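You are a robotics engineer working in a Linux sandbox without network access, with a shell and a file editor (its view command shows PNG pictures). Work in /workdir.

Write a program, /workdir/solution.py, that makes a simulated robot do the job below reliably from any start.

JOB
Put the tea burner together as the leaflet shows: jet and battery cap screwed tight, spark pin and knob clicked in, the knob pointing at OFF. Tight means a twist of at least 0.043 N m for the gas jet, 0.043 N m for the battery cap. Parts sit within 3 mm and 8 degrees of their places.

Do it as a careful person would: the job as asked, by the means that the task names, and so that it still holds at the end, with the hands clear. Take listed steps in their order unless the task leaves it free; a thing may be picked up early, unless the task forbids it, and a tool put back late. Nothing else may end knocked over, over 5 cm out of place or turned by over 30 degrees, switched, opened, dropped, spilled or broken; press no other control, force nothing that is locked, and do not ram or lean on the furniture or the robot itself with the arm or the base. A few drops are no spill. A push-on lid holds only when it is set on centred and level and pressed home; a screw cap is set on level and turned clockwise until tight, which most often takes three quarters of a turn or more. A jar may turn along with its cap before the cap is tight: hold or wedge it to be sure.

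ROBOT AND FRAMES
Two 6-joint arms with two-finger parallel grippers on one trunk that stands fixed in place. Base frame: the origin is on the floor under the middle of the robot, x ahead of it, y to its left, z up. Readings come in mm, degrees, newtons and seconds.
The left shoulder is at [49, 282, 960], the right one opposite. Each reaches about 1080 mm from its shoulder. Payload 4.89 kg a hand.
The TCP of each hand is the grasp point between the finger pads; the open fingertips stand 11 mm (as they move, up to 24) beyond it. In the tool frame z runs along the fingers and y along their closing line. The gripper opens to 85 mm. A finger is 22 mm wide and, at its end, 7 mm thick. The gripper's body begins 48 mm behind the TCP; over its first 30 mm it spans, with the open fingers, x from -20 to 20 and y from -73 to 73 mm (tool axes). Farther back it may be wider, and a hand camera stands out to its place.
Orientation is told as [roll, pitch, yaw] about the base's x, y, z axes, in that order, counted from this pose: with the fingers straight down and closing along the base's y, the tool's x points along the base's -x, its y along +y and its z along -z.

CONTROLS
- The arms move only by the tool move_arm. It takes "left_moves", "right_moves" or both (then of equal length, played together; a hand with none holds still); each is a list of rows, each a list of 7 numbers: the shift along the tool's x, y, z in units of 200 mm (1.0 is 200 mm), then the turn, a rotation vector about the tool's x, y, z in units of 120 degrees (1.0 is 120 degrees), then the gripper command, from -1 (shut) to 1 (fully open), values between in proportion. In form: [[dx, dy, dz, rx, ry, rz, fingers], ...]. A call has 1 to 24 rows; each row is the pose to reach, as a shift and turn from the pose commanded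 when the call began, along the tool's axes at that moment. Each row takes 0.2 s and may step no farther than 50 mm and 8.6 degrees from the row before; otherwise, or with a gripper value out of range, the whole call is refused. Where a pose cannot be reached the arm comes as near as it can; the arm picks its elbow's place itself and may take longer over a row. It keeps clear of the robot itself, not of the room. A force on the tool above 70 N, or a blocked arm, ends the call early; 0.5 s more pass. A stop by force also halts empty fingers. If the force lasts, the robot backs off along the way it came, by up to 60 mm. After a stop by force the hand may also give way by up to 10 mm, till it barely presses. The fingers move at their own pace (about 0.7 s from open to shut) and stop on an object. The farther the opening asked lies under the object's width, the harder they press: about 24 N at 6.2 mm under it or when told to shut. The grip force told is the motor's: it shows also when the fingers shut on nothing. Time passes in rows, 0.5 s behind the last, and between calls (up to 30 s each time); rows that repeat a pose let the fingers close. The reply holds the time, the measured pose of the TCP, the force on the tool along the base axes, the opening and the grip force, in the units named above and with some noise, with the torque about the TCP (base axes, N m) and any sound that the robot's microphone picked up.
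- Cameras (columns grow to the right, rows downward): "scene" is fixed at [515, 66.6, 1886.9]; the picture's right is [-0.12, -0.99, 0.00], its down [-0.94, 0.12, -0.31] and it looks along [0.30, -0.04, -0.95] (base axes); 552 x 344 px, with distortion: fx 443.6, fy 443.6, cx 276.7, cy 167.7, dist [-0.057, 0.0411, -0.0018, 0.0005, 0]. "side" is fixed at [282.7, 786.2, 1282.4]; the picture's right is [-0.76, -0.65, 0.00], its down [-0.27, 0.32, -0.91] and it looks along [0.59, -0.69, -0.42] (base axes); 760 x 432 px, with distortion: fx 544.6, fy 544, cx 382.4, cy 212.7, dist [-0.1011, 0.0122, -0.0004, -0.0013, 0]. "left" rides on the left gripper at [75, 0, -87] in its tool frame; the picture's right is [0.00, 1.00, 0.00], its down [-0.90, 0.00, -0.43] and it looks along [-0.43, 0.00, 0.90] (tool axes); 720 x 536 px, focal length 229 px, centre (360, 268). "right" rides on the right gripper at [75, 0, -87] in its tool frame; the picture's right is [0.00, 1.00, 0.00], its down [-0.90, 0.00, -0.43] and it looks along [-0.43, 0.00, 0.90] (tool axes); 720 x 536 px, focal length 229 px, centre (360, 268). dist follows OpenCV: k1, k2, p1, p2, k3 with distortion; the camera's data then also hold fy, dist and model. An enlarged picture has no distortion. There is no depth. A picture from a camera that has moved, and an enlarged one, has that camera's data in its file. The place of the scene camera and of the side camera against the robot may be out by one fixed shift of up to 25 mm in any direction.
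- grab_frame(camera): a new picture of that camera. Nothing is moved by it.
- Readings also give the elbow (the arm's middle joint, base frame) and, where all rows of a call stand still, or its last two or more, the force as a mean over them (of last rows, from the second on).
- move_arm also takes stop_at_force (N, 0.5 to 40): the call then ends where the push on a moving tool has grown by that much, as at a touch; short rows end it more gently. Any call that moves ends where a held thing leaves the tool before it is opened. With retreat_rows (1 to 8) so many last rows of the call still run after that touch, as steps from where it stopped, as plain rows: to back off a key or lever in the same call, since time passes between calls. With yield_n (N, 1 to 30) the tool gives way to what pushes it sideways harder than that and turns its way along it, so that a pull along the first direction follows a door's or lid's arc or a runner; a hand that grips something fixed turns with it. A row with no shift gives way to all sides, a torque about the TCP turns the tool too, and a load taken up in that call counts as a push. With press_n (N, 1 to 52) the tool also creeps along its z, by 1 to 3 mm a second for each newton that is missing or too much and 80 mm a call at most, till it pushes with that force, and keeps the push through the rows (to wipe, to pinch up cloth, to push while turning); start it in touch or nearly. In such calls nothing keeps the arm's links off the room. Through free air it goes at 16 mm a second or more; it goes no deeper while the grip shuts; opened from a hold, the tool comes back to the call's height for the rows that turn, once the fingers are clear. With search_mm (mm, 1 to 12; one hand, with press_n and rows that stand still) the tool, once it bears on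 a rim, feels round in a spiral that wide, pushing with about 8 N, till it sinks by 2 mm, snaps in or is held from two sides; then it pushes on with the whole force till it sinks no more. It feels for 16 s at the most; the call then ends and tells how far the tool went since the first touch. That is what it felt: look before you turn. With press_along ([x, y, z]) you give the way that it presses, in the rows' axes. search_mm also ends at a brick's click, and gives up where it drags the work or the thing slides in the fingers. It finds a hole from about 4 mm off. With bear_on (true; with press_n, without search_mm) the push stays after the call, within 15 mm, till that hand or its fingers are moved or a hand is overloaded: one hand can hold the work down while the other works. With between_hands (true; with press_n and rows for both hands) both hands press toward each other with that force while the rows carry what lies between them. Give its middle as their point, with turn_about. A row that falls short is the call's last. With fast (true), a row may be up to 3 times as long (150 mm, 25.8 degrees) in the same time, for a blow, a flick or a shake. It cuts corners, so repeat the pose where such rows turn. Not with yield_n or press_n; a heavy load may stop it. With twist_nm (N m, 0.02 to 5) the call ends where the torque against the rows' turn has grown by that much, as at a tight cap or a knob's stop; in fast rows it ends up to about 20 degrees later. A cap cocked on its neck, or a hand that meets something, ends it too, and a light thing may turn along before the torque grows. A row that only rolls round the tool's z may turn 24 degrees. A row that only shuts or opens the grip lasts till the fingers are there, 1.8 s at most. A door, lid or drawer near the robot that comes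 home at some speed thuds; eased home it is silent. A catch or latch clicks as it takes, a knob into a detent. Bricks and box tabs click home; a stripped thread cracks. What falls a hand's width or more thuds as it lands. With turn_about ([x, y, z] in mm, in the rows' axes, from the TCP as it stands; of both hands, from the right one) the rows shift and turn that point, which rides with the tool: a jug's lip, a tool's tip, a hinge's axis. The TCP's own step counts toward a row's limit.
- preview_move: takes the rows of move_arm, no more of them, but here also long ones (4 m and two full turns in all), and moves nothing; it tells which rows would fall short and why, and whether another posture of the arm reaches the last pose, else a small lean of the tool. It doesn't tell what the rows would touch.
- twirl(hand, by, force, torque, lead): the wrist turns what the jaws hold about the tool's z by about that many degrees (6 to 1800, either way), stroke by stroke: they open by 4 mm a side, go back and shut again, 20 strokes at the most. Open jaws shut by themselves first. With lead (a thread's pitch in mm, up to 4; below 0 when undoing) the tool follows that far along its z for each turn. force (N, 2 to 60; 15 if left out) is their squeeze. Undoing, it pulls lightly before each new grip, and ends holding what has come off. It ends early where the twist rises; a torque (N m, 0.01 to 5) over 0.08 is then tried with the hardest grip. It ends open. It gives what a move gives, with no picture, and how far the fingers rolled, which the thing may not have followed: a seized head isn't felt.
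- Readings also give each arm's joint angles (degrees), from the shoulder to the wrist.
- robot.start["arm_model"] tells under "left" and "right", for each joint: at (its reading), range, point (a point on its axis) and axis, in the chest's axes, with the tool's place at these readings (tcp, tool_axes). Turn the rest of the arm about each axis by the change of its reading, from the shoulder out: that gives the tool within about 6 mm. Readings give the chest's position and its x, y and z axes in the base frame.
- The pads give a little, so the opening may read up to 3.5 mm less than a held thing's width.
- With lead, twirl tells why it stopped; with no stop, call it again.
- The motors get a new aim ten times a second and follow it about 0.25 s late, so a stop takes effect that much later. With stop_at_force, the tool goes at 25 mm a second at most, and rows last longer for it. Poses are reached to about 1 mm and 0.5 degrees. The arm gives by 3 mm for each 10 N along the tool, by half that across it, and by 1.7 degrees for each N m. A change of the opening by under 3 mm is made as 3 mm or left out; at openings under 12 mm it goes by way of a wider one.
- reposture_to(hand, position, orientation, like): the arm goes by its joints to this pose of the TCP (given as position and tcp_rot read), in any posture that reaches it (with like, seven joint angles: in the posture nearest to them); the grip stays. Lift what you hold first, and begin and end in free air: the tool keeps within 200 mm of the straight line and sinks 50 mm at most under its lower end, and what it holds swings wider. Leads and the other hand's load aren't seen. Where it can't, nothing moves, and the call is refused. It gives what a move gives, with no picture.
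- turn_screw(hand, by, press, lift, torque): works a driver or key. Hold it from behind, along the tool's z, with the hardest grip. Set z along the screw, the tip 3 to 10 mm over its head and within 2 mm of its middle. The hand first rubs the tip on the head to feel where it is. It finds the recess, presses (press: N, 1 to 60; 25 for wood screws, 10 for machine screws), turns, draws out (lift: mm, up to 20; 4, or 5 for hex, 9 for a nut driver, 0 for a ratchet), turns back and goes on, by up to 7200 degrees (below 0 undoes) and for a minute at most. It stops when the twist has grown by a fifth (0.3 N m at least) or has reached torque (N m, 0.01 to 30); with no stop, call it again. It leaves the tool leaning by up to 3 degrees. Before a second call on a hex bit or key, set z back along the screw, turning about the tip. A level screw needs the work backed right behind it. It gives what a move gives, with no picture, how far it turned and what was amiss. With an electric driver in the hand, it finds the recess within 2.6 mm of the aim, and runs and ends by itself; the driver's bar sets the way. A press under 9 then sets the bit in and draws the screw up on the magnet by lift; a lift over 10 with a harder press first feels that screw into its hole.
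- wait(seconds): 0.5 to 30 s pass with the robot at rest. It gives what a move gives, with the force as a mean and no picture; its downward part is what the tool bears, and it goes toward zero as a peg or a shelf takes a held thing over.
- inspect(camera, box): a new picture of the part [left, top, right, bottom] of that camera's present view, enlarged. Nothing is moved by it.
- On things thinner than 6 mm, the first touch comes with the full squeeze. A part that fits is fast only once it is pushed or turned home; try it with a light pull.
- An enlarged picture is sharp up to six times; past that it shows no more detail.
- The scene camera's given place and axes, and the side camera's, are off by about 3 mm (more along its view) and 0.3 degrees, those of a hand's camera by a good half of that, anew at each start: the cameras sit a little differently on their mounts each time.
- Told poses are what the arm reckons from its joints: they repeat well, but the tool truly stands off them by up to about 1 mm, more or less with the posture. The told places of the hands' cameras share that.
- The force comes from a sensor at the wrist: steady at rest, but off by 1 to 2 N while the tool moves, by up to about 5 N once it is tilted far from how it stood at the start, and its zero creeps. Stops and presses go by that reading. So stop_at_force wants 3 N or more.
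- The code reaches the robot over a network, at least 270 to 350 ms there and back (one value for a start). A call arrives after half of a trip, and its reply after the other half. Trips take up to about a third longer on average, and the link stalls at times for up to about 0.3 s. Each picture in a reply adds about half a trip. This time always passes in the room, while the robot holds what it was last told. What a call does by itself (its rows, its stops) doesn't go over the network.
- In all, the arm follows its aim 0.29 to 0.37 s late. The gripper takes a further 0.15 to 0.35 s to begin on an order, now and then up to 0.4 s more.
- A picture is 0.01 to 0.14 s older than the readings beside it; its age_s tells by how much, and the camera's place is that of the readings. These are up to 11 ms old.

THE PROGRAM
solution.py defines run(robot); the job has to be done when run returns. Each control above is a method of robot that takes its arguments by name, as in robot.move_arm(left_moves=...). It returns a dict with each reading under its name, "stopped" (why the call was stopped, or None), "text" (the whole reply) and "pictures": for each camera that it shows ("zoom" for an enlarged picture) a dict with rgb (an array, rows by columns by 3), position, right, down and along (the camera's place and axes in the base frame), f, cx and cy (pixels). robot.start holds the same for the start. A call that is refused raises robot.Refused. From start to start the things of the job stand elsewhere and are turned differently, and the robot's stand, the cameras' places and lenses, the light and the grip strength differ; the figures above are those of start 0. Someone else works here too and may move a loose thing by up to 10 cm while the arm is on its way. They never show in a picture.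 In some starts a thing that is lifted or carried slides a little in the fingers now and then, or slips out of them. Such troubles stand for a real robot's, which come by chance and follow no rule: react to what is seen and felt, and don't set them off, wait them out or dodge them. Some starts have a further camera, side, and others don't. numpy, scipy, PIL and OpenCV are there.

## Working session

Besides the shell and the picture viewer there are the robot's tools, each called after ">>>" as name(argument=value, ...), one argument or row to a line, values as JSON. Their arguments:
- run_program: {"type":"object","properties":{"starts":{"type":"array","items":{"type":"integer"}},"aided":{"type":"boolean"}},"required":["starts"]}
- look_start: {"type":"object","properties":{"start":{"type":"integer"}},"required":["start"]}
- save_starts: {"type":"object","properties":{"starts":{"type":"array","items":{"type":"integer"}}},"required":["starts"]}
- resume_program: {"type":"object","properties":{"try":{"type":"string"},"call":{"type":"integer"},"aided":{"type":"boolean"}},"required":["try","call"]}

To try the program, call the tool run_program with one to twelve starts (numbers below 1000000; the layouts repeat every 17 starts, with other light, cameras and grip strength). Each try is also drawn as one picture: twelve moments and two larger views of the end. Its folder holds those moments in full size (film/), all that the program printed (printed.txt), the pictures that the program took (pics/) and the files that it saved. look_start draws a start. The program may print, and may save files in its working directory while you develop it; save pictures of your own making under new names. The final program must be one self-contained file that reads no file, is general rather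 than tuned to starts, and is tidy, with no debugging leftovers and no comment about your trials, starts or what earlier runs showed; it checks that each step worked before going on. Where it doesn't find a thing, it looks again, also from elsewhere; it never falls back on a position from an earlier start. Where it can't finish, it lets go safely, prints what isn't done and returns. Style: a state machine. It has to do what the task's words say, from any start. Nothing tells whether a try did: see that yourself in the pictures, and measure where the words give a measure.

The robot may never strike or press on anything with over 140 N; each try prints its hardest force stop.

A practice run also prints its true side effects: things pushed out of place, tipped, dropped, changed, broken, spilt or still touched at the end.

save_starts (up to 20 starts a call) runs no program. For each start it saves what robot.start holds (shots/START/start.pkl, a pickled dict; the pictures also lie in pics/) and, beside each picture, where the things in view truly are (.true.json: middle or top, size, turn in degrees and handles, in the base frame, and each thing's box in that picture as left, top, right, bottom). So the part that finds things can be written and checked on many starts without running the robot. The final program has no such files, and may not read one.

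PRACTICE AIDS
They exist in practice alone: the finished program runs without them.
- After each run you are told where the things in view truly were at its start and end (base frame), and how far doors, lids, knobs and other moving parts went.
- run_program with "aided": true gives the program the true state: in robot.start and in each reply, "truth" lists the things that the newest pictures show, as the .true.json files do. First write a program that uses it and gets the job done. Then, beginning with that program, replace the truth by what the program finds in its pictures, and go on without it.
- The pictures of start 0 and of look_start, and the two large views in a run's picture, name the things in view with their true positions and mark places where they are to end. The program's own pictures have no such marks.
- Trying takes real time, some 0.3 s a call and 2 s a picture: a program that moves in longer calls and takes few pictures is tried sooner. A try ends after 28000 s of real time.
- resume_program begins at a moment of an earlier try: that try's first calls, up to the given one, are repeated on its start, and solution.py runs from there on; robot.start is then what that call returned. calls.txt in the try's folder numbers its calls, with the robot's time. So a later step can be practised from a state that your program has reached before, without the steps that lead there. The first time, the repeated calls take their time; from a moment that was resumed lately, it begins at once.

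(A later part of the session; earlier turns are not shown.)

```bash
cd /workdir/dev && cat p9_job.py
```

```text
# ---------------------------------------------------------------- the job

USUAL_TABLE = 740.0
LOOKOUTS = ((780, 250), (780, 130), (780, 390), (700, 250))
SEEN, GLIMPSED = 0.4, 0.25
TWIST = 0.1
NUDGE = 36.0
PATIENCE = 12


class Job:
    """The state machine. Each state does one thing, checks it, and returns the next state."""

    def __init__(self, robot):
        self.readings = Readings(robot)
        self.hands = [Hand(self.readings, name) for name in ('left', 'right')]
        self.table, self.table_felt = USUAL_TABLE, False
        self.poses, self.ground, self.colours = {}, None, {}
        self.todo, self.done = list(PARTS), []
        self.block_shift = np.zeros(3)
        self.move = self.held = None
        self.begin_step()

    def begin_step(self):
        self.setbacks, self.bumps, self.dead_ends, self.misses = [], [], [], 0
        self.lost_at = None

    # What is known

    @property
    def part(self):
        return self.move.part

    @property
    def hand(self):
        return self.move.hand

    def clouds(self, *without):
        return [moved(pose, SHAPES[name].points) for name, pose in self.poses.items() if name not in without]

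    def relief(self, *without):
        return Relief(self.table, self.clouds(*without) + ([self.ground.clutter] if self.ground else []), self.bumps)

    def clues(self, hand, view, near):
        known = {name: pose for name, pose in self.poses.items() if name != self.todo[0]}
        return Clues(view, self.colours[hand.name], self.ground, known, near)

    def neighbours(self, name, reach):
        """The loose things within reach of a thing, the nearest first."""
        room = Relief(self.table, [moved(self.poses[name], SHAPES[name].points)]).room
        gaps = {other: room(moved(pose, SHAPES[other].points[::7])).min()
                for other, pose in self.poses.items() if other not in (name, 'body', *self.done)}
        return sorted((other for other in gaps if gaps[other] < reach), key=gaps.get)

    def update(self, name, pose):
        """Notes a thing's pose; the fitted parts go along with the body."""
        for fitted in self.done if name == 'body' else ():
            self.poses[fitted] = pose @ inv(self.poses['body']) @ self.poses[fitted]
        self.poses[name] = pose

    def seat(self, part):
        """Where a part belongs, going by where its mate is."""
        seat = self.poses['body'] @ part.seat
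        if part.mate != 'body':
            seat[:2, 3] = self.poses[part.mate][:2, 3]
        return seat

    def seated(self, part, pose):
        """Whether a part in this pose is in its place."""
        error = inv(self.seat(part)) @ pose
        askew = 0 if part.pitch else abs(wrap(heading(error[:3, 0]), 360 / len(part.symmetry))) * (part.symmetry != ROUND)
        return norm((moved(error, part.shape.middle) - part.shape.middle)[:2]) < 3 and abs(error[2, 3]) < 3 \
            and tilt_of(error) < 7 and askew < 6

    def bare_spots(self, part, near, count):
        """Places on the table with room for a part, each with its cost."""
        spots = self.ground.spots
        room = self.relief(part.name).room(spots) - max(breadth(part.shape.at(rest)) for rest in part.rests) / 2
        costs = np.linalg.norm(spots - near[:2, 3], axis=1) / 250 + np.maximum(70 - room, 0) / 25
        costs[room < 15] = np.inf
        for _ in range(count):
            if np.isfinite(costs).any():
                spot = spots[costs.argmin()]
                yield spot, costs.min()
                costs[np.linalg.norm(spots - spot, axis=1) < 90] = np.inf

    def rests(self, part, near):
        """Poses on the bare table in which a part can be put down, each with its cost."""
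        rest = part.rests[-1] if tilt_of(near) > 45 else np.eye(4)
        yaws = ROUND if tilt_of(rest) > 45 else range(0, 360 // len(part.symmetry), 15)
        return [(shift(*spot, self.table) @ turn(z=yaw) @ rest, cost) for spot, cost in self.bare_spots(part, near, 6) for yaw in yaws]

    def holding(self):
        return self.held is not None and abs(self.hand.opening - self.move.grip.width) < min(5, self.move.grip.width / 2)

    def height(self):
        """How far the held part is over its target."""
        return (self.hand.pose @ self.held - self.move.target)[2, 3]

    def load(self, hand):
        """Points of what a hand carries, in the tool's frame."""
        if self.held is None or hand is not self.hand:
            return NO_POINTS
        points = self.part.shape.points
        return moved(self.held, points[::len(points) // 600 + 1])

    def park(self, *working):
        """Takes the idle hands well out of the way."""
        for hand in sorted(self.hands, key=lambda hand: -hand.side * hand.pose[1, 3]):
            spot = shift(420, hand.side * 600, self.table + 260) @ turn(z=hand.side * 30) @ FINGERS_DOWN
            if hand not in working and norm((hand.pose - spot)[:3, 3]) > 30:
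                hand.travel(spot, self.relief(), opening=WIDE_OPEN)

    def adopt(self, moves):
        """Takes up the first of these moves that the arm can make."""
        for move in moves:
            hand, relief = move.hand, self.relief(move.part.name)
            self.park(hand)
            source, target = move.source @ move.grip.tool, move.target @ move.grip.tool
            fetch = hand.route(hand.pose, source, relief, fast=True) if self.held is None else [hand.pose]
            if hand.can_follow(fetch + hand.route(fetch[-1], target, relief, fast=True)):
                self.move = move
                debug.planned(move) #DBG
                return True
        return False

    def setback(self, trouble, remedy):
        """The state that deals with a trouble, unless this step has had too many."""
        self.setbacks.append(trouble)
        debug.say('SETBACK', self.todo[0], trouble, '->', remedy.__name__) #DBG
        return remedy if len(self.setbacks) <= PATIENCE else self.give_up

    def try_again(self, trouble):
        """Offers the held part to its seat anew: as before, then turned otherwise, then with another grip."""
        tries = self.setbacks.count(trouble)
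        if tries:
            self.bumps.append(self.move.target @ inv(self.held))
        return self.setback(trouble, (self.carry, self.aim, self.put_down)[tries % 3])

    # Finding things

    def survey(self):
        """Looks over the whole table with both hands' cameras; after a miss, from elsewhere."""
        x, y = LOOKOUTS[self.misses % len(LOOKOUTS)]
        for hand in sorted(self.hands, key=lambda hand: hand.side * hand.pose[1, 3]):
            lookout = shift(x, hand.side * y, self.table + 425) @ turn(y=-10) @ FINGERS_DOWN
            hand.travel(lookout, self.relief(), self.load(hand), None if len(self.load(hand)) else WIDE_OPEN)
        if self.held is not None and not self.holding():
            return self.setback('it slipped out of the fingers', self.let_go)
        views = []
        for hand in self.hands:
            middle = hand.pose[1, 3]
            views.append(hand.look(lattice(585, 1210, middle - 330, middle + 330, self.table, self.table, 700), 0))
            views[-1].fingers = np.vstack([views[-1].fingers, moved(hand.pose, self.load(hand))])
        survey, part = Survey(views, self.table, self.poses), PARTS[self.todo[0]]
        survey.find(['body'])
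        if 'body' not in survey.poses:
            self.misses += 1
            return self.setback('the body was not found', self.survey)
        if 'body' not in self.poses or rows_between(self.poses['body'], survey.poses['body'], 6, 2) > 1:
            self.update('body', survey.poses['body'])
        for name in self.done:
            survey.accept(name, self.poses[name])
        loose = [name for name in ('block', *self.todo) if self.held is None or name != self.part.name]
        survey.find(loose)
        debug.surveyed(views, survey) #DBG
        self.poses.update({name: survey.poses[name] for name in loose if name in survey.poses})
        self.colours = {hand.name: chart.colour for hand, chart in zip(self.hands, survey.charts)}
        if self.ground is None or (self.lost_at is None and set(loose) <= set(survey.poses)):
            self.ground = Ground(survey)
        if not self.table_felt:
            return self.feel_table
        if self.held is not None:
            return self.aim
        if self.lost_at is not None:
            zones = [(self.lost_at, 90 + 25 * self.misses, 60000)]
            zones += [(survey.poses[part.name][:3, 3], 15, 5000)] if part.name in survey.poses else []
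            clues = [self.clues(hand, view, np.append(self.lost_at[:2], self.table + 30)) for hand, view in zip(self.hands, views)]
            self.poses[part.name] = hunt(clues, part.shape, self.relief(part.name), zones, self.dead_ends[-2:])[0]
            debug.say('LEAD', part.name, self.poses[part.name]) #DBG
            return self.search
        if part.name not in self.poses:
            self.misses += 1
            return self.setback('it was not found', self.survey)
        return self.choose

    def search(self):
        """Looks from two sides at where the next part may be, and works out how it lies."""
        part, relief = PARTS[self.todo[0]], self.relief()
        lead, clues = self.poses[part.name], []
        place = moved(lead, part.shape.middle)
        hand = max(self.hands, key=lambda hand: hand.side * place[1])
        self.park(hand)
        for side in (-1, 1):
            yaw = math.degrees(hand.bearing(place)) + side * (40, 20, 60)[self.misses % 3]
            spot = hand.within_reach(shift(*place) @ turn(z=yaw) @ turn(y=-10) @ FINGERS_DOWN, 70)
            lift = max(relief.overlap(spot, np.vstack([gripper_points(round(WIDE_OPEN), 4), HOUSING]), ROOMY) + 35, 100)
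            hand.travel(hand.within_reach(raised(spot, lift)), relief, opening=WIDE_OPEN)
            clues.append(self.clues(hand, hand.look(moved(lead, some(part.shape.points, 500)), 25 + breadth(part.shape) / 8), place))
        pose, score = make_out(clues, part, self.relief(part.name), lead)
        debug.fitted(clues[-1].view, 'made out', part.name, pose, score, lead) #DBG
        if score > GLIMPSED and self.move and self.move.final and self.part is part and self.seated(part, pose):
            self.poses[part.name] = self.move.target
            return self.next_step
        if score < SEEN:
            del self.poses[part.name]
            self.dead_ends.append(place)
            self.misses += 1
            return self.setback('it was not found again', self.survey)
        self.poses[part.name], self.lost_at = pose, None
        return self.choose

    def feel_table(self):
        """Learns the table's height by a light touch on a bare spot."""
        self.table_felt = True
        hand, relief, spots = self.hands[1], self.relief(), self.ground.spots
        if len(spots) == 0:
            return self.choose
        worth = np.minimum(relief.room(spots), 70) - np.linalg.norm(spots - hand.pose[:2, 3], axis=1) / 10
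        touch = shift(*spots[worth.argmax()], self.table + tip_reach(SHUT)) @ FINGERS_DOWN
        self.park(hand)
        hand.travel(raised(touch, 40), relief, opening=SHUT)
        touched = hand.play(paced([hand.pose, raised(touch, 6)], 4) + paced([raised(touch, 6), raised(touch, -25)], 1.5), stop_at_force=4)
        error = (hand.pose - touch)[2, 3] if touched else 0.0
        debug.say('TABLE', touched, error) #DBG
        hand.rise(40)
        self.table += error
        self.poses = {name: raised(pose, error) for name, pose in self.poses.items()}
        return self.survey if abs(error) > 4 else self.choose

    # Taking a part

    def choose(self):
        """Picks the hand and the grip for the next part."""
        part = PARTS[self.todo[0]]
        if part.name not in self.poses:
            return self.survey
        pose, relief = self.poses[part.name], self.relief(part.name)
        if self.adopt(plan_moves(self.hands, part, pose, self.seat(part), relief, self.rests(part, pose))):
            return self.approach
        fallen = tilt_of(pose) > 45 and all(tilt_of(rest) < 45 for rest in part.rests)
        if fallen and self.adopt(plan_righting(self.hands, part, pose, relief, list(self.bare_spots(part, pose, 3)))):
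            return self.approach
        return self.make_room

    def make_room(self):
        """Plans to set a neighbour a little aside that keeps the fingers from the next part."""
        part, moves = PARTS[self.todo[0]], []
        pose = self.poses[part.name]
        away = Relief(self.table, [moved(pose, part.shape.points)]).room
        for name in self.neighbours(part.name, 45):
            other, relief = PARTS.get(name, BLOCK), self.relief(name)
            picks = cheapest(ways_to_take(self.hands, other, self.poses[name], relief), 6)
            in_the_way = any(ways_to_take(self.hands, part, pose, self.relief(part.name, name)))
            for step in np.vstack([circle(NUDGE, 0, 9), circle(NUDGE * 0.6, 0, 9)]):
                rest = shift(*step - self.block_shift * (other is BLOCK)) @ self.poses[name]
                points = moved(rest, other.shape.points[::7])
                room, inland = relief.room(points).min(), np.linalg.norm(self.ground.spots - rest[:2, 3], axis=1).min(initial=99) < 30
                if room > 4 and inland and norm((rest - self.poses[name])[:3, 3]) > 10:
                    cost = 20 * (not in_the_way) - min(away(points).min(), 40) / 4 - min(room, 12) / 3
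                    moves += [to_rest(pick, rest, relief, cost) for pick in picks]
        self.misses += 1
        return self.setback('no grip on it is free', self.approach if self.adopt(cheapest(moves, 12)) else self.survey)

    def approach(self):
        """Hovers over the part and takes a close look at it and its neighbours."""
        part, hand, move = self.part, self.hand, self.move
        relief, tool = self.relief(), move.source @ move.grip.tool
        lift = max(relief.overlap(tool, gripper_points(round(move.grip.opening), 4), ROOMY) + 15, 30)
        if hand.travel(hand.within_reach(raised(tool, lift)), relief, opening=move.grip.opening):
            return self.setback('the hand did not get to it', self.survey)
        view = hand.look(moved(move.source, part.shape.points[::20]), 22)
        pose, score = settle(view, part.name, self.poses[part.name], 9, self.clouds(part.name))
        debug.fitted(view, 'seen', part.name, pose, score, self.poses[part.name]) #DBG
        if score < SEEN:
            trouble = 'it was not where it had been'
            if trouble in self.setbacks and part.name == self.todo[0]:
                self.lost_at = moved(move.source, part.shape.middle)
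                self.misses += 1
            return self.setback(trouble, self.survey)
        self.poses[part.name] = pose
        for name in self.neighbours(part.name, 25):
            near, score = settle(view, name, self.poses[name], 6, self.clouds(name), trust_turn=True)
            debug.fitted(view, 'neighbour', name, near, score, self.poses[name]) #DBG
            if score > SEEN:
                self.poses[name] = near
        planned = move.source
        move.source = min((pose @ turn(z=a) for a in part.symmetry), key=lambda p: norm(turn_of(inv(planned) @ p)))
        change = rows_between(tool, move.source @ move.grip.tool, 1.5, 3)
        free = np.isfinite(strain(hand, move.source[None] @ move.grip.tool, move.grip, self.relief(part.name))[0])
        if change > 8 or (change > 1 and not free):
            return self.setback('it lay otherwise than it had seemed', self.choose)
        return self.pick

    def pick(self):
        hand, move = self.hand, self.move
        tool = move.source @ move.grip.tool
        above = raised(tool, min((hand.pose - tool)[2, 3], 25))
        hand.go(above, tool, stop_at_force=8)
        if norm((hand.pose - tool)[:3, 3]) > 2.5:
            hand.rise(40)
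            self.bumps.append(tool)
            return self.setback('something was in the way of the fingers', self.choose)
        hand.set_fingers(SHUT)
        self.held = shift(*(inv(hand.pose) @ tool)[:3, 3] * [1, 0, 1]) @ inv(move.grip.tool)
        if not self.holding():
            return self.setback('the fingers did not close on it', self.let_go)
        del self.poses[self.part.name]
        if self.part.proud and norm((move.source - self.seat(self.part))[:3, 3]) < 6 and hand.push(8, 8):
            move.target, move.final = move.source, True
            return self.unscrew if self.part.pitch else self.click
        return self.carry

    # Putting it in its place

    def as_held(self):
        """The present move, with the grip as it has turned out."""
        return replace(self.move, cost=0.0, grip=replace(self.move.grip, tool=inv(self.held)))

    def aim(self):
        """Chooses anew where to take the held part: to its seat if the present grip allows, else to the table."""
        moves = [to_seat(self.as_held(), self.seat(self.part), self.relief())] if self.part.name == self.todo[0] else []
        return self.carry if self.adopt(cheapest(moves, 1)) else self.put_down

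    def put_down(self):
        """Finds a place on the table for the held part."""
        move, relief = self.as_held(), self.relief()
        moves = [to_rest(move, rest, relief, cost) for rest, cost in self.rests(self.part, move.source)]
        if self.part is BLOCK or not self.adopt(cheapest(moves, 12)):
            self.move = replace(move, target=move.source, final=False, tipping=False)
        return self.carry

    def carry(self):
        hand, move = self.hand, self.move
        height = self.part.entry + 12 if move.final else 15
        short = hand.travel(hand.within_reach(raised(move.target, height) @ inv(self.held), 2), self.relief(), self.load(hand))
        if not self.holding():
            return self.setback('it slipped out of the fingers', self.let_go)
        if short:
            return self.setback('the hand did not get there with it', self.put_down)
        return self.sight if move.final else self.lower

    def sight(self):
        """Measures the held part and its mate in one picture."""
        part, hand, move = self.part, self.hand, self.move
        expected = hand.pose @ self.held
        outline = part.shape.points[::20]
        view = hand.look(np.vstack([moved(expected, outline), moved(move.target, outline), moved(move.target, circle(30, 0, 10))]))
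        pinch = moved(hand.pose, [0, 0, tip_reach(move.grip.width) - 5])
        taken = move.source @ move.grip.tool
        level = expected @ inv(move.source) @ turn(z=heading(taken[:3, 1]) - 90)
        close = view.toward(expected)
        pose, score = fit_shape([close], part.shape, expected, motions_of(level, x=1.5, b=3, z=0.5, y=0.4, a=2, c=2), 2, pinch)
        debug.fitted(view, 'held', part.name, pose, score, expected) #DBG
        slid, better = fit_shape([close], part.shape, expected, motions_of(hand.pose, x=9, z=9, b=16, y=0.5, a=3, c=3), 3, pinch)
        debug.say('   loose', slid, better, (slid - pose)[:3, 3]) #DBG
        if better > score + 0.1:
            pose, score = slid, better
            debug.fitted(view, 'slid', part.name, pose, score, expected) #DBG
        if score < GLIMPSED:
            return self.setback('it could not be made out in the fingers', self.put_down)
        self.held = inv(hand.pose) @ pose
        before, mate = self.seat(part), self.poses[part.mate]
        behind = view.toward(move.target, self.clouds(part.mate) + [moved(pose, part.shape.points)])
        turning = {} if part.mate != 'body' and len(PARTS[part.mate].symmetry) == len(ROUND) else {'c': 0.6}
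        mate, score = fit_shape([behind], SHAPES[part.mate], mate, motions_of(x=6, y=6, **turning, z=0.3), 2, move.target[:3, 3])
        debug.fitted(behind, 'mate', part.mate, mate, score, self.poses[part.mate]) #DBG
        if score < GLIMPSED:
            return self.setback(f'the {part.mate} was not where it had been', self.survey)
        mate[2, 3] = self.poses[part.mate][2, 3]
        self.update(part.mate, mate)
        move.target = self.seat(part) @ inv(before) @ move.target
        return self.lower

    def lower(self):
        """Lowers the part till it touches, and feels for the way in if that is too early."""
        part, hand, move = self.part, self.hand, self.move
        tool = move.target @ inv(self.held)
        entry, proud = (part.entry, part.proud) if move.final else (2, 0)
        over, near = raised(tool, entry + 5), raised(tool, min(entry, 8) + 1)
        self.readings.heard = ''
        hand.go(over)
        touched = hand.play(paced([over, near], 3) + paced([near, raised(tool, -9)], 1.6), stop_at_force=5)
        debug.say('LOWERED', touched, 'height', self.height(), 'off', (hand.pose @ self.held - move.target)[:2, 3]) #DBG
        if not self.holding():
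            return self.setback('it slipped out of the fingers', self.let_go)
        if not move.final:
            return self.release
        if self.height() > proud + 1.8:
            hand.feel_round()
            debug.say('SEARCHED height', self.height(), 'off', (hand.pose @ self.held - move.target)[:2, 3]) #DBG
        if self.height() > proud + 1.8:
            return self.try_again('it did not go down to its seat')
        return self.screw if part.pitch else self.click if part.proud else self.release

    def click(self):
        """Pushes the part straight down, harder each time, till it snaps in or bears a light pull."""
        hand = self.hand
        for force in (20, 32):
            hand.push(-self.height() - 0.8 * force - 4, force)
            debug.say('PRESSED height', self.height(), self.readings.heard) #DBG
            if 'snap' in self.readings.heard:
                return self.release
            if self.height() > 3:
                break
        before = self.height()
        if before < 1.5 and hand.push(7, 5) and self.height() < before + 1:
            return self.release
        return self.try_again('it did not click in')

    def wind(self, amount, torque):
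        """Turns the held part clockwise, or back for an amount below zero, stroke by stroke.

        Returns how far it went, and whether the twist rose by the torque twice in a row.
        """
        part, hand, move = self.part, self.hand, self.move
        way, start = math.copysign(1, amount), min(self.height(), part.proud)
        axis, home = move.target[:3, 3], move.target @ inv(self.held)
        turned, angle, stopped, tight = 0.0, 0.0, False, False

        def tool(at, done):
            height = np.clip(start - way * (0.7 + part.pitch * done / 360), 0, part.proud + 1)
            return raised(turned_about(home, axis, turn(z=-way * at)), height)

        angles = np.arange(-360, 361, 5)
        barred = angles[~np.isfinite(strain(hand, np.array([tool(a, 0) for a in angles]), move.grip, self.relief()))]
        first, last = barred[barred < -10].max(initial=-320) + 5, barred[barred > 10].min(initial=320) - 5
        step = 360 / len(part.symmetry)
        debug.say('SWEEP', first, last) #DBG
        while turned < abs(amount) and last - first >= step + 20 and not tight:
            if last - angle < (20 if stopped else 5):
                back = angle - (angle - first) // step * step
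                hand.set_fingers(move.grip.opening)
                hand.play([tool(a, turned) for a in (*np.arange(angle, back, -15)[1:], back, back)], fast=True)
                hand.set_fingers(SHUT)
                angle = back
                if abs(hand.opening - move.grip.width) > 3:
                    break
            confirming, goal = stopped, min(last, angle + 20) if stopped else last
            path = np.linspace(angle, goal, math.ceil((goal - angle) / (2 if confirming else 7.5)) + 1)[1:]
            stopped = hand.play([tool(a, turned + a - angle) for a in path], twist_nm=torque)
            reached = last + 15 - (last + 15 + way * (heading(hand.pose[:3, 1]) - heading(home[:3, 1]))) % 360
            turned, angle, tight = turned + reached - angle, reached, stopped and confirming
            debug.say('STROKE', stopped, 'angle', angle, 'turned', turned, 'height', self.height()) #DBG
        move.target = move.target @ turn(z=-way * angle)
        return turned, tight

    def screw(self):
        """Screws the part on till it is tight, which must not be long before the thread's end."""
        length = 360 * self.part.turns
        turned, tight = self.wind(length + 720, TWIST)
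        debug.say('TIGHT', self.part.name, tight, turned, self.height()) #DBG
        if not self.holding():
            return self.setback('it came off its thread', self.let_go)
        if tight and turned > length - 240:
            return self.release
        return self.setback('it sat askew on its thread' if tight else 'it did not come tight', self.unscrew)

    def unscrew(self):
        """Takes the part off its thread for a fresh start."""
        self.wind(-360 * self.part.turns - 90, 5 * TWIST)
        if not self.holding():
            return self.setback('it came off its thread', self.let_go)
        if self.hand.push(8, 8):
            return self.setback('it stuck on its thread', self.unscrew)
        return self.try_again('it had to be unscrewed')

    def release(self):
        hand, move = self.hand, self.move
        self.poses[self.part.name], self.held = move.target, None
        self.block_shift += (move.target - move.source)[:3, 3] * (self.part is BLOCK)
        hand.set_fingers(move.grip.opening)
        hand.rise(45)
        if move.tipping:
            self.lost_at = move.target[:3, 3]
        return self.check if move.final else self.setback('it had to be gripped anew', self.search if move.tipping else self.choose)

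    def check(self):
        """Looks whether the part sits in its place; in doubt, it is looked at from two more sides."""
        part, hand, move = self.part, self.hand, self.move
        view = hand.look(moved(move.target, part.shape.points[::20]), 15).toward(move.target, self.clouds(part.name))
        turning = {} if part.symmetry == ROUND else {'c': 30 if part.pitch else 8}
        pose, score = fit_shape([view], part.shape, move.target, motions_of(x=4, y=4, **turning, z=2, a=3, b=3), 2 + len(turning))
        debug.fitted(view, 'check', part.name, pose, score, move.target) #DBG
        if score > SEEN and self.seated(part, pose):
            return self.next_step
        self.lost_at = move.target[:3, 3]
        return self.setback('it was not seen in its place', self.search)

    def next_step(self):
        self.done.append(self.todo.pop(0))
        self.begin_step()
        return self.choose if self.todo else self.finish

    # Troubles, and the end

    def let_go(self):
        """Opens a hand that has lost its part, and backs off to look again."""
        if self.part.name == self.todo[0]:
            self.lost_at = moved(self.hand.pose @ self.held, self.part.shape.middle)
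        self.held = None
        self.hand.set_fingers(self.move.grip.opening)
        self.hand.rise(45)
        return self.survey

    def give_up(self):
        """Sets down what is held: on the bare table if that works, else where it is."""
        if self.holding():
            fast = self.move.final and self.height() < self.part.entry and self.hand.push(8, 8)
            if not fast and len(self.setbacks) == PATIENCE + 1:
                return self.put_down
            self.hand.push(self.table - self.hand.pose[2, 3], 4)
            self.let_go()
        return self.finish

    def finish(self):
        if self.todo:
            print(f'Stopped at the {self.todo[0]}: {self.setbacks[PATIENCE]}. Not done: {", ".join(self.todo)}.')
        else:
            print('The tea burner is put together.')
        self.park()
        debug.verdict(self) #DBG


def run(robot):
    job = Job(robot)
    state = job.survey
    while state:
        debug.entered(job, state) #DBG
        state = state()
```

```bash
cd /workdir/dev && cat p1_geometry.py p2_shapes.py p3_parts.py p4_vision.py
```

```text
"""Puts the tea burner together as its leaflet shows.

Lengths are in mm, angles in degrees, and a pose is a 4 x 4 matrix in the base frame.
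"""
import copy
import functools
import math
from dataclasses import dataclass, replace

import cv2
import numpy as np
from scipy.spatial.transform import Rotation

# ---------------------------------------------------------------- poses

UP = np.array([0.0, 0.0, 1.0])
FINGERS_DOWN = np.diag([-1.0, 1.0, -1.0, 1.0])
NO_POINTS = np.zeros((0, 3))


def shift(x=0.0, y=0.0, z=0.0):
    pose = np.eye(4)
    pose[:3, 3] = x, y, z
    return pose


def turn(x=0.0, y=0.0, z=0.0):
    """The pose turned by this rotation vector."""
    pose = np.eye(4)
    pose[:3, :3] = cv2.Rodrigues(np.radians([x, y, z]).astype(float))[0]
    return pose


def turn_of(pose):
    return np.degrees(Rotation.from_matrix(pose[:3, :3]).as_rotvec())


def inv(pose):
    return np.linalg.inv(pose)


def moved(pose, points):
    return np.asarray(points, float) @ pose[:3, :3].T + pose[:3, 3]


def riding(poses, points):
    """The points as each of the poses carries them."""
    return points @ np.swapaxes(poses[..., :3, :3], -1, -2) + poses[..., None, :3, 3]


def turned_about(pose, point, rotation):
    return shift(*point) @ rotation @ shift(*-np.asarray(point, float)) @ pose


def norm(vector):
    return float(np.linalg.norm(vector))


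def unit(vectors):
    vectors = np.asarray(vectors, float)
    return vectors / (np.linalg.norm(vectors, axis=-1, keepdims=True) + 1e-12)


def some(items, count):
    """At most so many of the items, evenly spread."""
    return np.asarray(items)[np.linspace(0, len(items) - 1, min(count, len(items))).round().astype(int)]


def wrap(angle, period=360.0):
    return (angle + period / 2) % period - period / 2


def heading(vector):
    return math.degrees(math.atan2(vector[1], vector[0]))


def angle_between(a, b):
    return math.degrees(math.acos(np.clip(unit(a) @ unit(b), -1.0, 1.0)))


def tilt_of(pose):
    return angle_between(pose[:3, 2], UP)


def swing(a, b):
    """The shortest turn that takes direction a to direction b."""
    axis = np.cross(a, b)
    if norm(axis) < 1e-9:
        axis = np.cross(a, [0.6, 0.8, 0.0])
    return turn(*unit(axis) * angle_between(a, b))


# ---------------------------------------------------------------- shapes

TABLE, BLACK, GREY, YELLOW, RED, BLUE = range(6)


class Shape:
    """A solid as surface points with their paint, sharp edges, and round walls.

    An edge point is four vectors: its place, its tangent and the normals of the faces that meet there.
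    """

    def __init__(self, *pieces):
        self.points = np.zeros((0, 3))
        self.paint = np.zeros(0, int)
        self.edges = np.zeros((0, 4, 3))
        self.walls = []
        for piece in pieces:
            self.add(piece.points, piece.paint, piece.edges, piece.walls)

    def add(self, points=(), paint=0, edges=(), walls=()):
        points = np.reshape(points, (-1, 3))
        self.points = np.vstack([self.points, points])
        self.paint = np.concatenate([self.paint, np.broadcast_to(paint, len(points))])
        self.edges = np.vstack([self.edges, np.reshape(edges, (-1, 4, 3))])
        self.walls += list(walls)
        return self

    @property
    def middle(self):
        return (self.points.min(0) + self.points.max(0)) / 2

    def at(self, pose):
        walls = [(pose @ frame, a, b) for frame, a, b in self.walls]
        return Shape().add(moved(pose, self.points), self.paint, moved_edges(pose, self.edges), walls)

    def around(self, *angles):
        return Shape(*[self.at(turn(z=a)) for a in angles])

    def where(self, keep):
        on_face = keep(self.points)
        return Shape().add(self.points[on_face], self.paint[on_face], self.edges[keep(self.edges[:, 0])], self.walls)

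    def outline(self, eye):
        """The edges that face the eye, with the sides of the round walls."""
        facing = (self.edges[:, 2:] * unit(eye - self.edges[:, :1])).sum(2).max(1) > 0
        edges = [self.edges[facing]]
        for frame, (r0, z0), (r1, z1) in self.walls:
            ex, ey, ez = moved(inv(frame), eye)
            cosine = (r0 + (r1 - r0) * (ez - z0) / (z1 - z0)) / max(math.hypot(ex, ey), 1e-6)
            for side in (-1, 1) if abs(cosine) < 1 else ():
                bearing = turn(z=heading([ex, ey]) + side * math.degrees(math.acos(cosine)))
                normal = [z1 - z0, 0, r0 - r1]
                edges.append(moved_edges(frame @ bearing, edge_line([r0, 0, z0], [r1, 0, z1], normal, normal)))
        return np.vstack(edges)


def moved_edges(pose, edges):
    edges = edges @ pose[:3, :3].T
    edges[:, 0] += pose[:3, 3]
    return edges


def spaced(a, b, step):
    a, b = np.asarray(a, float), np.asarray(b, float)
    count = max(1, math.ceil(norm(b - a) / step))
    return a + np.outer((np.arange(count) + 0.5) / count, b - a)


def edge_line(a, b, *normals):
    return np.stack(np.broadcast_arrays(spaced(a, b, 0.8), unit(np.subtract(b, a)), *unit(normals)), 1)


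def circle(radius, z, step):
    a = np.linspace(0, 2 * np.pi, max(8, math.ceil(2 * np.pi * radius / step)), endpoint=False)
    return np.stack([radius * np.cos(a), radius * np.sin(a), np.full(len(a), float(z))], 1)


def lathe(paint, *profile, step=0.7):
    """A profile of (radius, height) corners turned round z; an outer wall runs upward."""
    shape = Shape()
    faces = {}
    for a, b in zip(profile, profile[1:]):
        shape.add(np.vstack([circle(r, z, step) for r, z in [a, *spaced(a, b, step), b]]), paint)
        if b[1] > a[1] + 1.5:
            shape.add(walls=[(np.eye(4), a, b)])
        for corner in (a, b):
            faces.setdefault(corner, []).append(unit([b[1] - a[1], a[0] - b[0]]))
    for (r, z), normals in faces.items():
        if r > 0:
            rim = circle(r, z, 0.8)
            outward = unit(rim * [1, 1, 0])
            sides = [n[0] * outward + n[1] * UP for n in (normals[0], normals[-1])]
            shape.add(edges=np.stack([rim, np.cross(UP, outward), *sides], 1))
    return shape


def prism(paint, corners, z0, z1, step=0.7, upright_edges=True):
    """A convex outline, counterclockwise, drawn up from z0 to z1."""
    shape = Shape()
    corners = np.array(corners, float)
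    ends = np.roll(corners, -1, 0)
    normals = unit(np.cross(np.pad(ends - corners, ((0, 0), (0, 1))), UP))
    spans = [spaced([a], [b], step)[:, 0] for a, b in zip(corners.min(0), corners.max(0))]
    face = np.stack(np.meshgrid(*spans), -1).reshape(-1, 2)
    heights = np.linspace(z0, z1, math.ceil((z1 - z0) / step) + 1)
    for a, b, normal, before in zip(corners, ends, normals, np.roll(normals, 1, 0)):
        face = face[(face - a) @ normal[:2] <= 0]
        side = np.vstack([a, spaced(a, b, step)])
        shape.add(np.column_stack([np.tile(side, (len(heights), 1)), np.repeat(heights, len(side))]), paint)
        shape.add(edges=edge_line((*a, z0), (*b, z0), normal, -UP))
        shape.add(edges=edge_line((*a, z1), (*b, z1), normal, UP))
        if upright_edges:
            shape.add(edges=edge_line((*a, z0), (*a, z1), normal, before))
    for z in (z0, z1):
        shape.add(np.column_stack([face, np.full(len(face), float(z))]), paint)
    return shape


def box(paint, x0, x1, y0, y1, z0, z1, step=0.7):
    return prism(paint, [(x0, y0), (x1, y0), (x1, y1), (x0, y1)], z0, z1, step)


def soft_box(paint, x, y, z0, z1, radius):
    """A box round the z axis whose edges are rounded, so that only its outline shows."""
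    shape = Shape()
    x, y, z1 = x - radius, y - radius, z1 - radius
    for a, b, c in radius * np.vstack([np.eye(3), [0.55] * 3]):
        shape.add(box(paint, -x - a, x + a, -y - b, y + b, z0, z1 + c).points, paint)
    corners = np.array([(x, y, z1), (-x, y, z1), (-x, -y, z1), (x, -y, z1)])
    for corner, following in zip(corners, np.roll(corners, 1, 0)):
        for end in (following, [*corner[:2], z0 + radius]):
            shape.add(walls=[(shift(*corner) @ swing(UP, end - corner), (radius, 0), (radius, norm(end - corner)))])
    return shape


def hexagon(across_flats):
    return [moved(turn(z=a), [across_flats / math.sqrt(3), 0, 0])[:2] for a in range(30, 390, 60)]


def rounded(x0, x1, y0, y1, radius):
    middles = [(x1 - radius, y1 - radius), (x0 + radius, y1 - radius),
               (x0 + radius, y0 + radius), (x1 - radius, y0 + radius)]
    return [moved(shift(*m) @ turn(z=90 * k + a), [radius, 0, 0])[:2]
            for k, m in enumerate(middles) for a in (0, 30, 60, 90)]


# ---------------------------------------------------------------- the things of the job
# Each shape stands on z = 0. The body's origin is under its burner, and x points to its back.

DECK = 70.0
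PIN_SOCKET = (36.0, 0.0)
VALVE = (-133.0, -60.0)
BATTERY_TUBE = (-133.0, 65.0)
DIAGONALS = (45, 135, 225, 315)

BODY = Shape(
    prism(GREY, rounded(-169.3, 100.7, -115, 115, 12.5), 8, DECK, 1.4, upright_edges=False),
    lathe(YELLOW, (6, 0), (6, 27), (0, 27)).at(shift(100, -70, 32) @ turn(y=90)),
    Shape(
        lathe(GREY, (15.9, 0), (15.9, 2.2), (15.1, 3), (9, 3)),
        lathe(YELLOW, (9, 3), (9, 12.2), (8.2, 13), (2.8, 13), (2.8, 16.5), (2, 18.3), (0, 18.3)),
        lathe(BLACK, (6.5, 0.6), (6.5, 8.3), (3.2, 8.3), (2.3, 7.4)).at(shift(*PIN_SOCKET)),
        lathe(GREY, (7.8, 0), (7.8, 4.8), (5.3, 4.9), (4.4, 4)).at(shift(78)).around(*DIAGONALS),
        lathe(GREY, (8, 0), (8, 7.3), (7.1, 8.3), (3, 8.3)).at(shift(*VALVE)),
        lathe(YELLOW, (3, 8.3), (3, 19), (2.1, 20.2), (0, 20.2)).at(shift(*VALVE)),
        lathe(BLACK, (10.5, 0), (10.5, 12), (8.8, 12), (7.8, 11), (7.8, 0)).at(shift(*BATTERY_TUBE)),
    ).at(shift(z=DECK)))

SHAPES = {
    'body': BODY,
    'gas jet': Shape(
        prism(YELLOW, hexagon(14.2), 0, 10), prism(YELLOW, hexagon(9.6), 10, 11.5).where(lambda p: p[:, 2] > 11.4),
        Shape().add(edges=edge_line((7.1, 4.1, 10), (4.8, 2.8, 11.5), UP, UP)).around(*range(0, 360, 60)),
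        lathe(BLACK, (0.7, 11.5), (0, 11.5))),
    'drip ring': Shape(
        lathe(GREY, (53, 0), (63.5, 5.5), (65.5, 16), (63.2, 16), (61.3, 8), (52.4, 2.4), (16.8, 2.4))
        .where(lambda p: np.hypot(p[:, 0] - PIN_SOCKET[0], p[:, 1]) > 7.3),
        lathe(GREY, (7.3, 2.4), (7.2, 2.4)).at(shift(*PIN_SOCKET))),
    'spark pin': Shape(
        lathe(GREY, (0, 0), (1.75, 0), (1.75, 7), (5, 7), (5, 32), (4, 33), (1, 33), (1, 39), (0, 39))),
    'burner cup': lathe(GREY, (9.5, 0), (15, 0), (15, 11.5), (29, 22), (29, 33), (26, 33), (25, 32), (25, 25), (9.5, 25), (9.5, 0)),
    'flame ring': lathe(YELLOW, (18, 0), (24.4, 0), (24.4, 6), (29, 6), (29, 16), (19, 16), (18, 15), (18, 0)),
    'burner cap': lathe(BLACK, (0, 0), (17.2, 0), (17.2, 6), (27, 6), (27, 11), (0, 12)),
    'pan support': Shape(
        lathe(BLACK, (74.5, 9), (81.5, 9), (81.5, 16), (74.5, 16), (74.5, 9)),
        Shape(lathe(BLACK, (0, 0), (3.3, 0), (3.3, 9)).at(shift(78)), box(BLACK, 73, 83, -2.5, 2.5, 16, 52),
              box(BLACK, 37.5, 83, -2.5, 2.5, 52, 64)).around(*DIAGONALS)),
    'trivet': Shape(
        lathe(GREY, (45, 7), (52, 7), (52, 13), (45, 13), (45, 7)),
        box(GREY, 15.5, 51, -2.3, 2.3, 11, 21).around(0, 90, 180, 270),
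        Shape(box(GREY, 45, 52, 3.5, 8, 0, 7), box(GREY, 45, 52, -8, -3.5, 0, 7)).around(*DIAGONALS)),
    'knob collar': lathe(RED, (8.5, 0), (24, 0), (24, 8), (9.3, 8), (8.5, 7), (8.5, 0)),
    'gas knob': Shape(lathe(BLACK, (0, 0), (19, 0), (19, 8), (0, 8)), soft_box(BLACK, 18.8, 5.8, 8, 25.4, 2.8),
                      box(GREY, 3, 17, -1.5, 1.5, 26, 26.1)),
    'battery': Shape(lathe(BLUE, (0, 0), (7.1, 0), (7.1, 34)), lathe(YELLOW, (7.1, 34), (7.1, 49), (2.7, 49)),
                     lathe(GREY, (2.7, 49), (2.7, 50), (0, 50))),
    'battery cap': lathe(BLACK, (0, 19), (11, 19), (11, 0.8), (11.8, 0), (15, 0), (15, 22), (13, 24), (0, 24)),
    'block': Shape(box(YELLOW, -50, 50, -25, 25, 0, 22).where(lambda p: np.hypot(p[:, 0] + 26, p[:, 1]) > 7.5),
                   lathe(YELLOW, (7.6, 22), (7.5, 22)).at(shift(-26)), lathe(YELLOW, (2.5, 22), (2.4, 22)).at(shift(26))),
}


# ---------------------------------------------------------------- fitting shapes to pictures

class View:
    """A picture with its camera; the camera's x is right, y is down and z is along."""

    def __init__(self, picture, camera, fingers=NO_POINTS):
        self.rgb = np.ascontiguousarray(picture['rgb'])
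        self.height, self.width = self.rgb.shape[:2]
        self.focal = float(picture['f'])
        self.centre = np.array([picture['cx'] - 0.5, picture['cy'] - 0.5])
        if camera is None: #DBG
            camera = np.eye(4); camera[:3, :3] = np.array([picture['right'], picture['down'], picture['along']], float).T; camera[:3, 3] = picture['position'] #DBG
        self.axes, self.eye = camera[:3, :3].T, camera[:3, 3]
        self.tone = np.log(cv2.GaussianBlur(self.rgb.astype(np.float32), (0, 0), 0.8) + 20)
        self.fingers = fingers
        self.cell, self.screen = 1.0, 1e6

    def project(self, points):
        """Pixels and depths of points."""
        local = (points - self.eye) @ self.axes.T
        depth = np.maximum(local[..., 2], 1.0)
        return self.centre + self.focal * local[..., :2] / depth[..., None], depth

    def inside(self, pixels, margin=0):
        return np.all((pixels >= margin) & (pixels <= [self.width - 1 - margin, self.height - 1 - margin]), -1)

    def depth_map(self, cloud, fatten):
        pixels, depth = self.project(cloud)
        keep = self.inside(pixels) & (depth > 1)
        columns, rows = (pixels[keep] / self.cell).astype(int).T
        nearest = np.full((int(self.height / self.cell) + 1, int(self.width / self.cell) + 1), 1e6, np.float32)
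        np.minimum.at(nearest, (rows, columns), depth[keep].astype(np.float32))
        return cv2.erode(nearest, np.ones((2 * fatten + 1,) * 2, np.uint8))

    def toward(self, pose, past=()):
        """This view, made ready to look at a thing that the fingers and the clouds may hide."""
        view = copy.copy(self)
        view.cell = float(np.clip(self.focal / self.project(pose[:3, 3])[1], 1.0, 20.0))
        view.screen = np.minimum(view.depth_map(self.fingers, 2), view.depth_map(np.vstack([NO_POINTS, *past]), 1))
        return view

    def shows(self, points, solid):
        """Which points are in the picture, and hidden neither by the solid nor by anything else."""
        pixels, depth = self.project(points)
        nearest = np.minimum(self.depth_map(solid, 0), self.screen)
        columns, rows = np.clip((pixels / self.cell).astype(int), 0, np.subtract(nearest.shape[::-1], 1)).T
        return self.inside(pixels, 4) & (depth < nearest[rows, columns] + 1.5)

    def visible_edges(self, shape, pose):
        edges = moved_edges(pose, shape.outline(moved(inv(pose), self.eye)))
        edges = edges[np.abs((unit(edges[:, 0] - self.eye) * edges[:, 1]).sum(1)) < 0.95]
        return edges[self.shows(edges[:, 0] + 1.2 * unit(edges[:, 2] + edges[:, 3]), moved(pose, shape.points))]


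class EdgeScan:
    """The strength of the picture's edges along the normal of each visible model edge."""

    def __init__(self, view, edges, pivot, motions, reach):
        points, tangents = edges[:, 0], edges[:, 1]
        pixels, depth = view.project(points)
        along = (view.project(points + 0.1 * tangents)[0] - pixels) * 10
        normals = unit(along)[:, ::-1] * [1, -1]
        self.scale = view.focal / np.median(depth)
        self.step = max(0.5, self.scale / 8)
        self.half = int(reach * self.scale / self.step) + 8
        self.offsets = np.arange(-self.half, self.half + 1) * self.step
        grid = (pixels[:, None] + self.offsets[None, :, None] * normals[:, None]).astype(np.float32)
        tone = cv2.remap(view.tone, grid[..., 0], grid[..., 1], cv2.INTER_LINEAR, borderMode=cv2.BORDER_REPLICATE)
        lag = max(1, round(1.0 / self.step))
        slope = np.linalg.norm(np.roll(tone, -lag, 1) - np.roll(tone, lag, 1), axis=2)
        slope[:, :lag] = slope[:, -lag:] = 0
        side = 3 * lag
        ridge = np.maximum(slope - 0.5 * np.minimum(np.roll(slope, side, 1), np.roll(slope, -side, 1)), 0)
        self.strength = (ridge ** 2 / (ridge ** 2 + 0.15 ** 2)).astype(np.float32)
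        peak = (slope > np.roll(slope, 1, 1)) & (slope >= np.roll(slope, -1, 1))
        before, after = np.roll(slope, 1, 1), np.roll(slope, -1, 1)
        self.peak_weight = self.strength * peak
        self.peak_at = self.offsets + self.step * peak * (after - before) / (2 * np.maximum(2 * slope - before - after, 1e-6))
        velocity = [m[:3] + np.cross(np.radians(m[3:]), points - pivot) for m in motions]
        self.gain = np.stack([((view.project(points + 0.05 * v)[0] - pixels) * normals).sum(1) * 20 for v in velocity], 1)

    def scores(self, trials, blur):
        """Mean edge strength for each row of trial motions."""
        width = 2 * int(blur * self.scale / self.step) + 1
        strength = cv2.blur(cv2.dilate(self.peak_weight, np.ones((1, width), np.uint8)), (width, 1))
        at = np.clip(np.rint(trials @ self.gain.T / self.step).astype(int) + self.half, 0, 2 * self.half)
        return strength[np.arange(len(strength)), at].mean(1)

    def pull(self, motion, softness):
        """For each edge point, how firmly and to what offset the picture draws it."""
        sigma = max(softness * self.scale, 0.6)
        weight = self.peak_weight * np.exp(-0.5 * ((self.peak_at - (self.gain @ motion)[:, None]) / sigma) ** 2)
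        total = weight.sum(1)
        return total / (total + 0.15) / sigma ** 2, (weight * self.peak_at).sum(1) / (total + 1e-9), total


def motions_of(frame=np.eye(4), **spreads):
    """Free motions along (x, y, z) and about (a, b, c) a frame's axes, each as long as its expected size."""
    rows = np.zeros((len(spreads), 6))
    for row, (name, spread) in zip(rows, spreads.items()):
        k = 'xyzabc'.index(name)
        row[k // 3 * 3:k // 3 * 3 + 3] = frame[:3, k % 3] * spread
    return rows


def fit_shape(views, shape, pose, motions, search=0, pivot=None, most=700):
    """Moves a shape by the free motions till its edges lie on the pictures'.

    The first `search` motions are tried over their whole range before all are refined.
    Returns the pose and the share of the visible edges that the pictures bear out.
    """
    pivot = moved(pose, shape.points.mean(0)) if pivot is None else pivot
    radius = np.linalg.norm(moved(pose, shape.edges[:, 0]) - pivot, axis=1).mean()
    travel = np.linalg.norm(motions[:, :3], axis=1) + np.radians(np.linalg.norm(motions[:, 3:], axis=1)) * radius
    total = np.zeros(len(motions))

    def posed(amounts):
        motion = amounts @ motions
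        return shift(*motion[:3]) @ turned_about(pose, pivot, turn(*motion[3:]))

    def scan(reach):
        seen = [(view, view.visible_edges(shape, posed(total))) for view in views]
        return [EdgeScan(view, some(edges, most), pivot + (total @ motions)[:3], motions, reach)
                for view, edges in seen if len(edges) >= 20]

    span = 1.0
    while search and span * travel[:search].max() > 0.8:
        scans = scan(span * norm(travel[:search]))
        if not scans:
            return pose, 0.0
        count = {1: 12, 2: 12, 3: 7}.get(search, 3)
        grain = max(span * travel[:search].max() / count, 0.4)
        axes = [np.linspace(-span, span, 2 * math.ceil(span * t / grain) + 1) for t in travel[:search]]
        trials = np.stack(np.meshgrid(*axes), -1).reshape(-1, search)
        trials = np.pad(trials, ((0, 0), (0, len(motions) - search)))
        score = np.mean([edges.scores(trials, grain * 0.6) for edges in scans], 0) - 0.01 * ((trials + total) ** 2).sum(1)
        total += trials[score.argmax()]
        span *= 0.35 if grain > 0.4 else 0.0
    for softness in ((0.8, 0.5), (0.35, 0.25)):
        scans = scan(3.0)
        if not scans:
            return pose, 0.0
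        step, gain = np.zeros(len(motions)), np.vstack([edges.gain for edges in scans])
        for soft in np.repeat(softness, 8):
            weight, target, _ = np.hstack([edges.pull(step, soft) for edges in scans])
            weight *= min(1.0, 40 * len(scans) / len(weight))
            step = np.linalg.solve(gain.T @ (gain * weight[:, None]) + np.eye(len(motions)), gain.T @ (weight * target) - total)
        total += step
    return posed(total), float(np.minimum(np.hstack([edges.pull(step, 0.4)[2] for edges in scans]), 1).mean())
```

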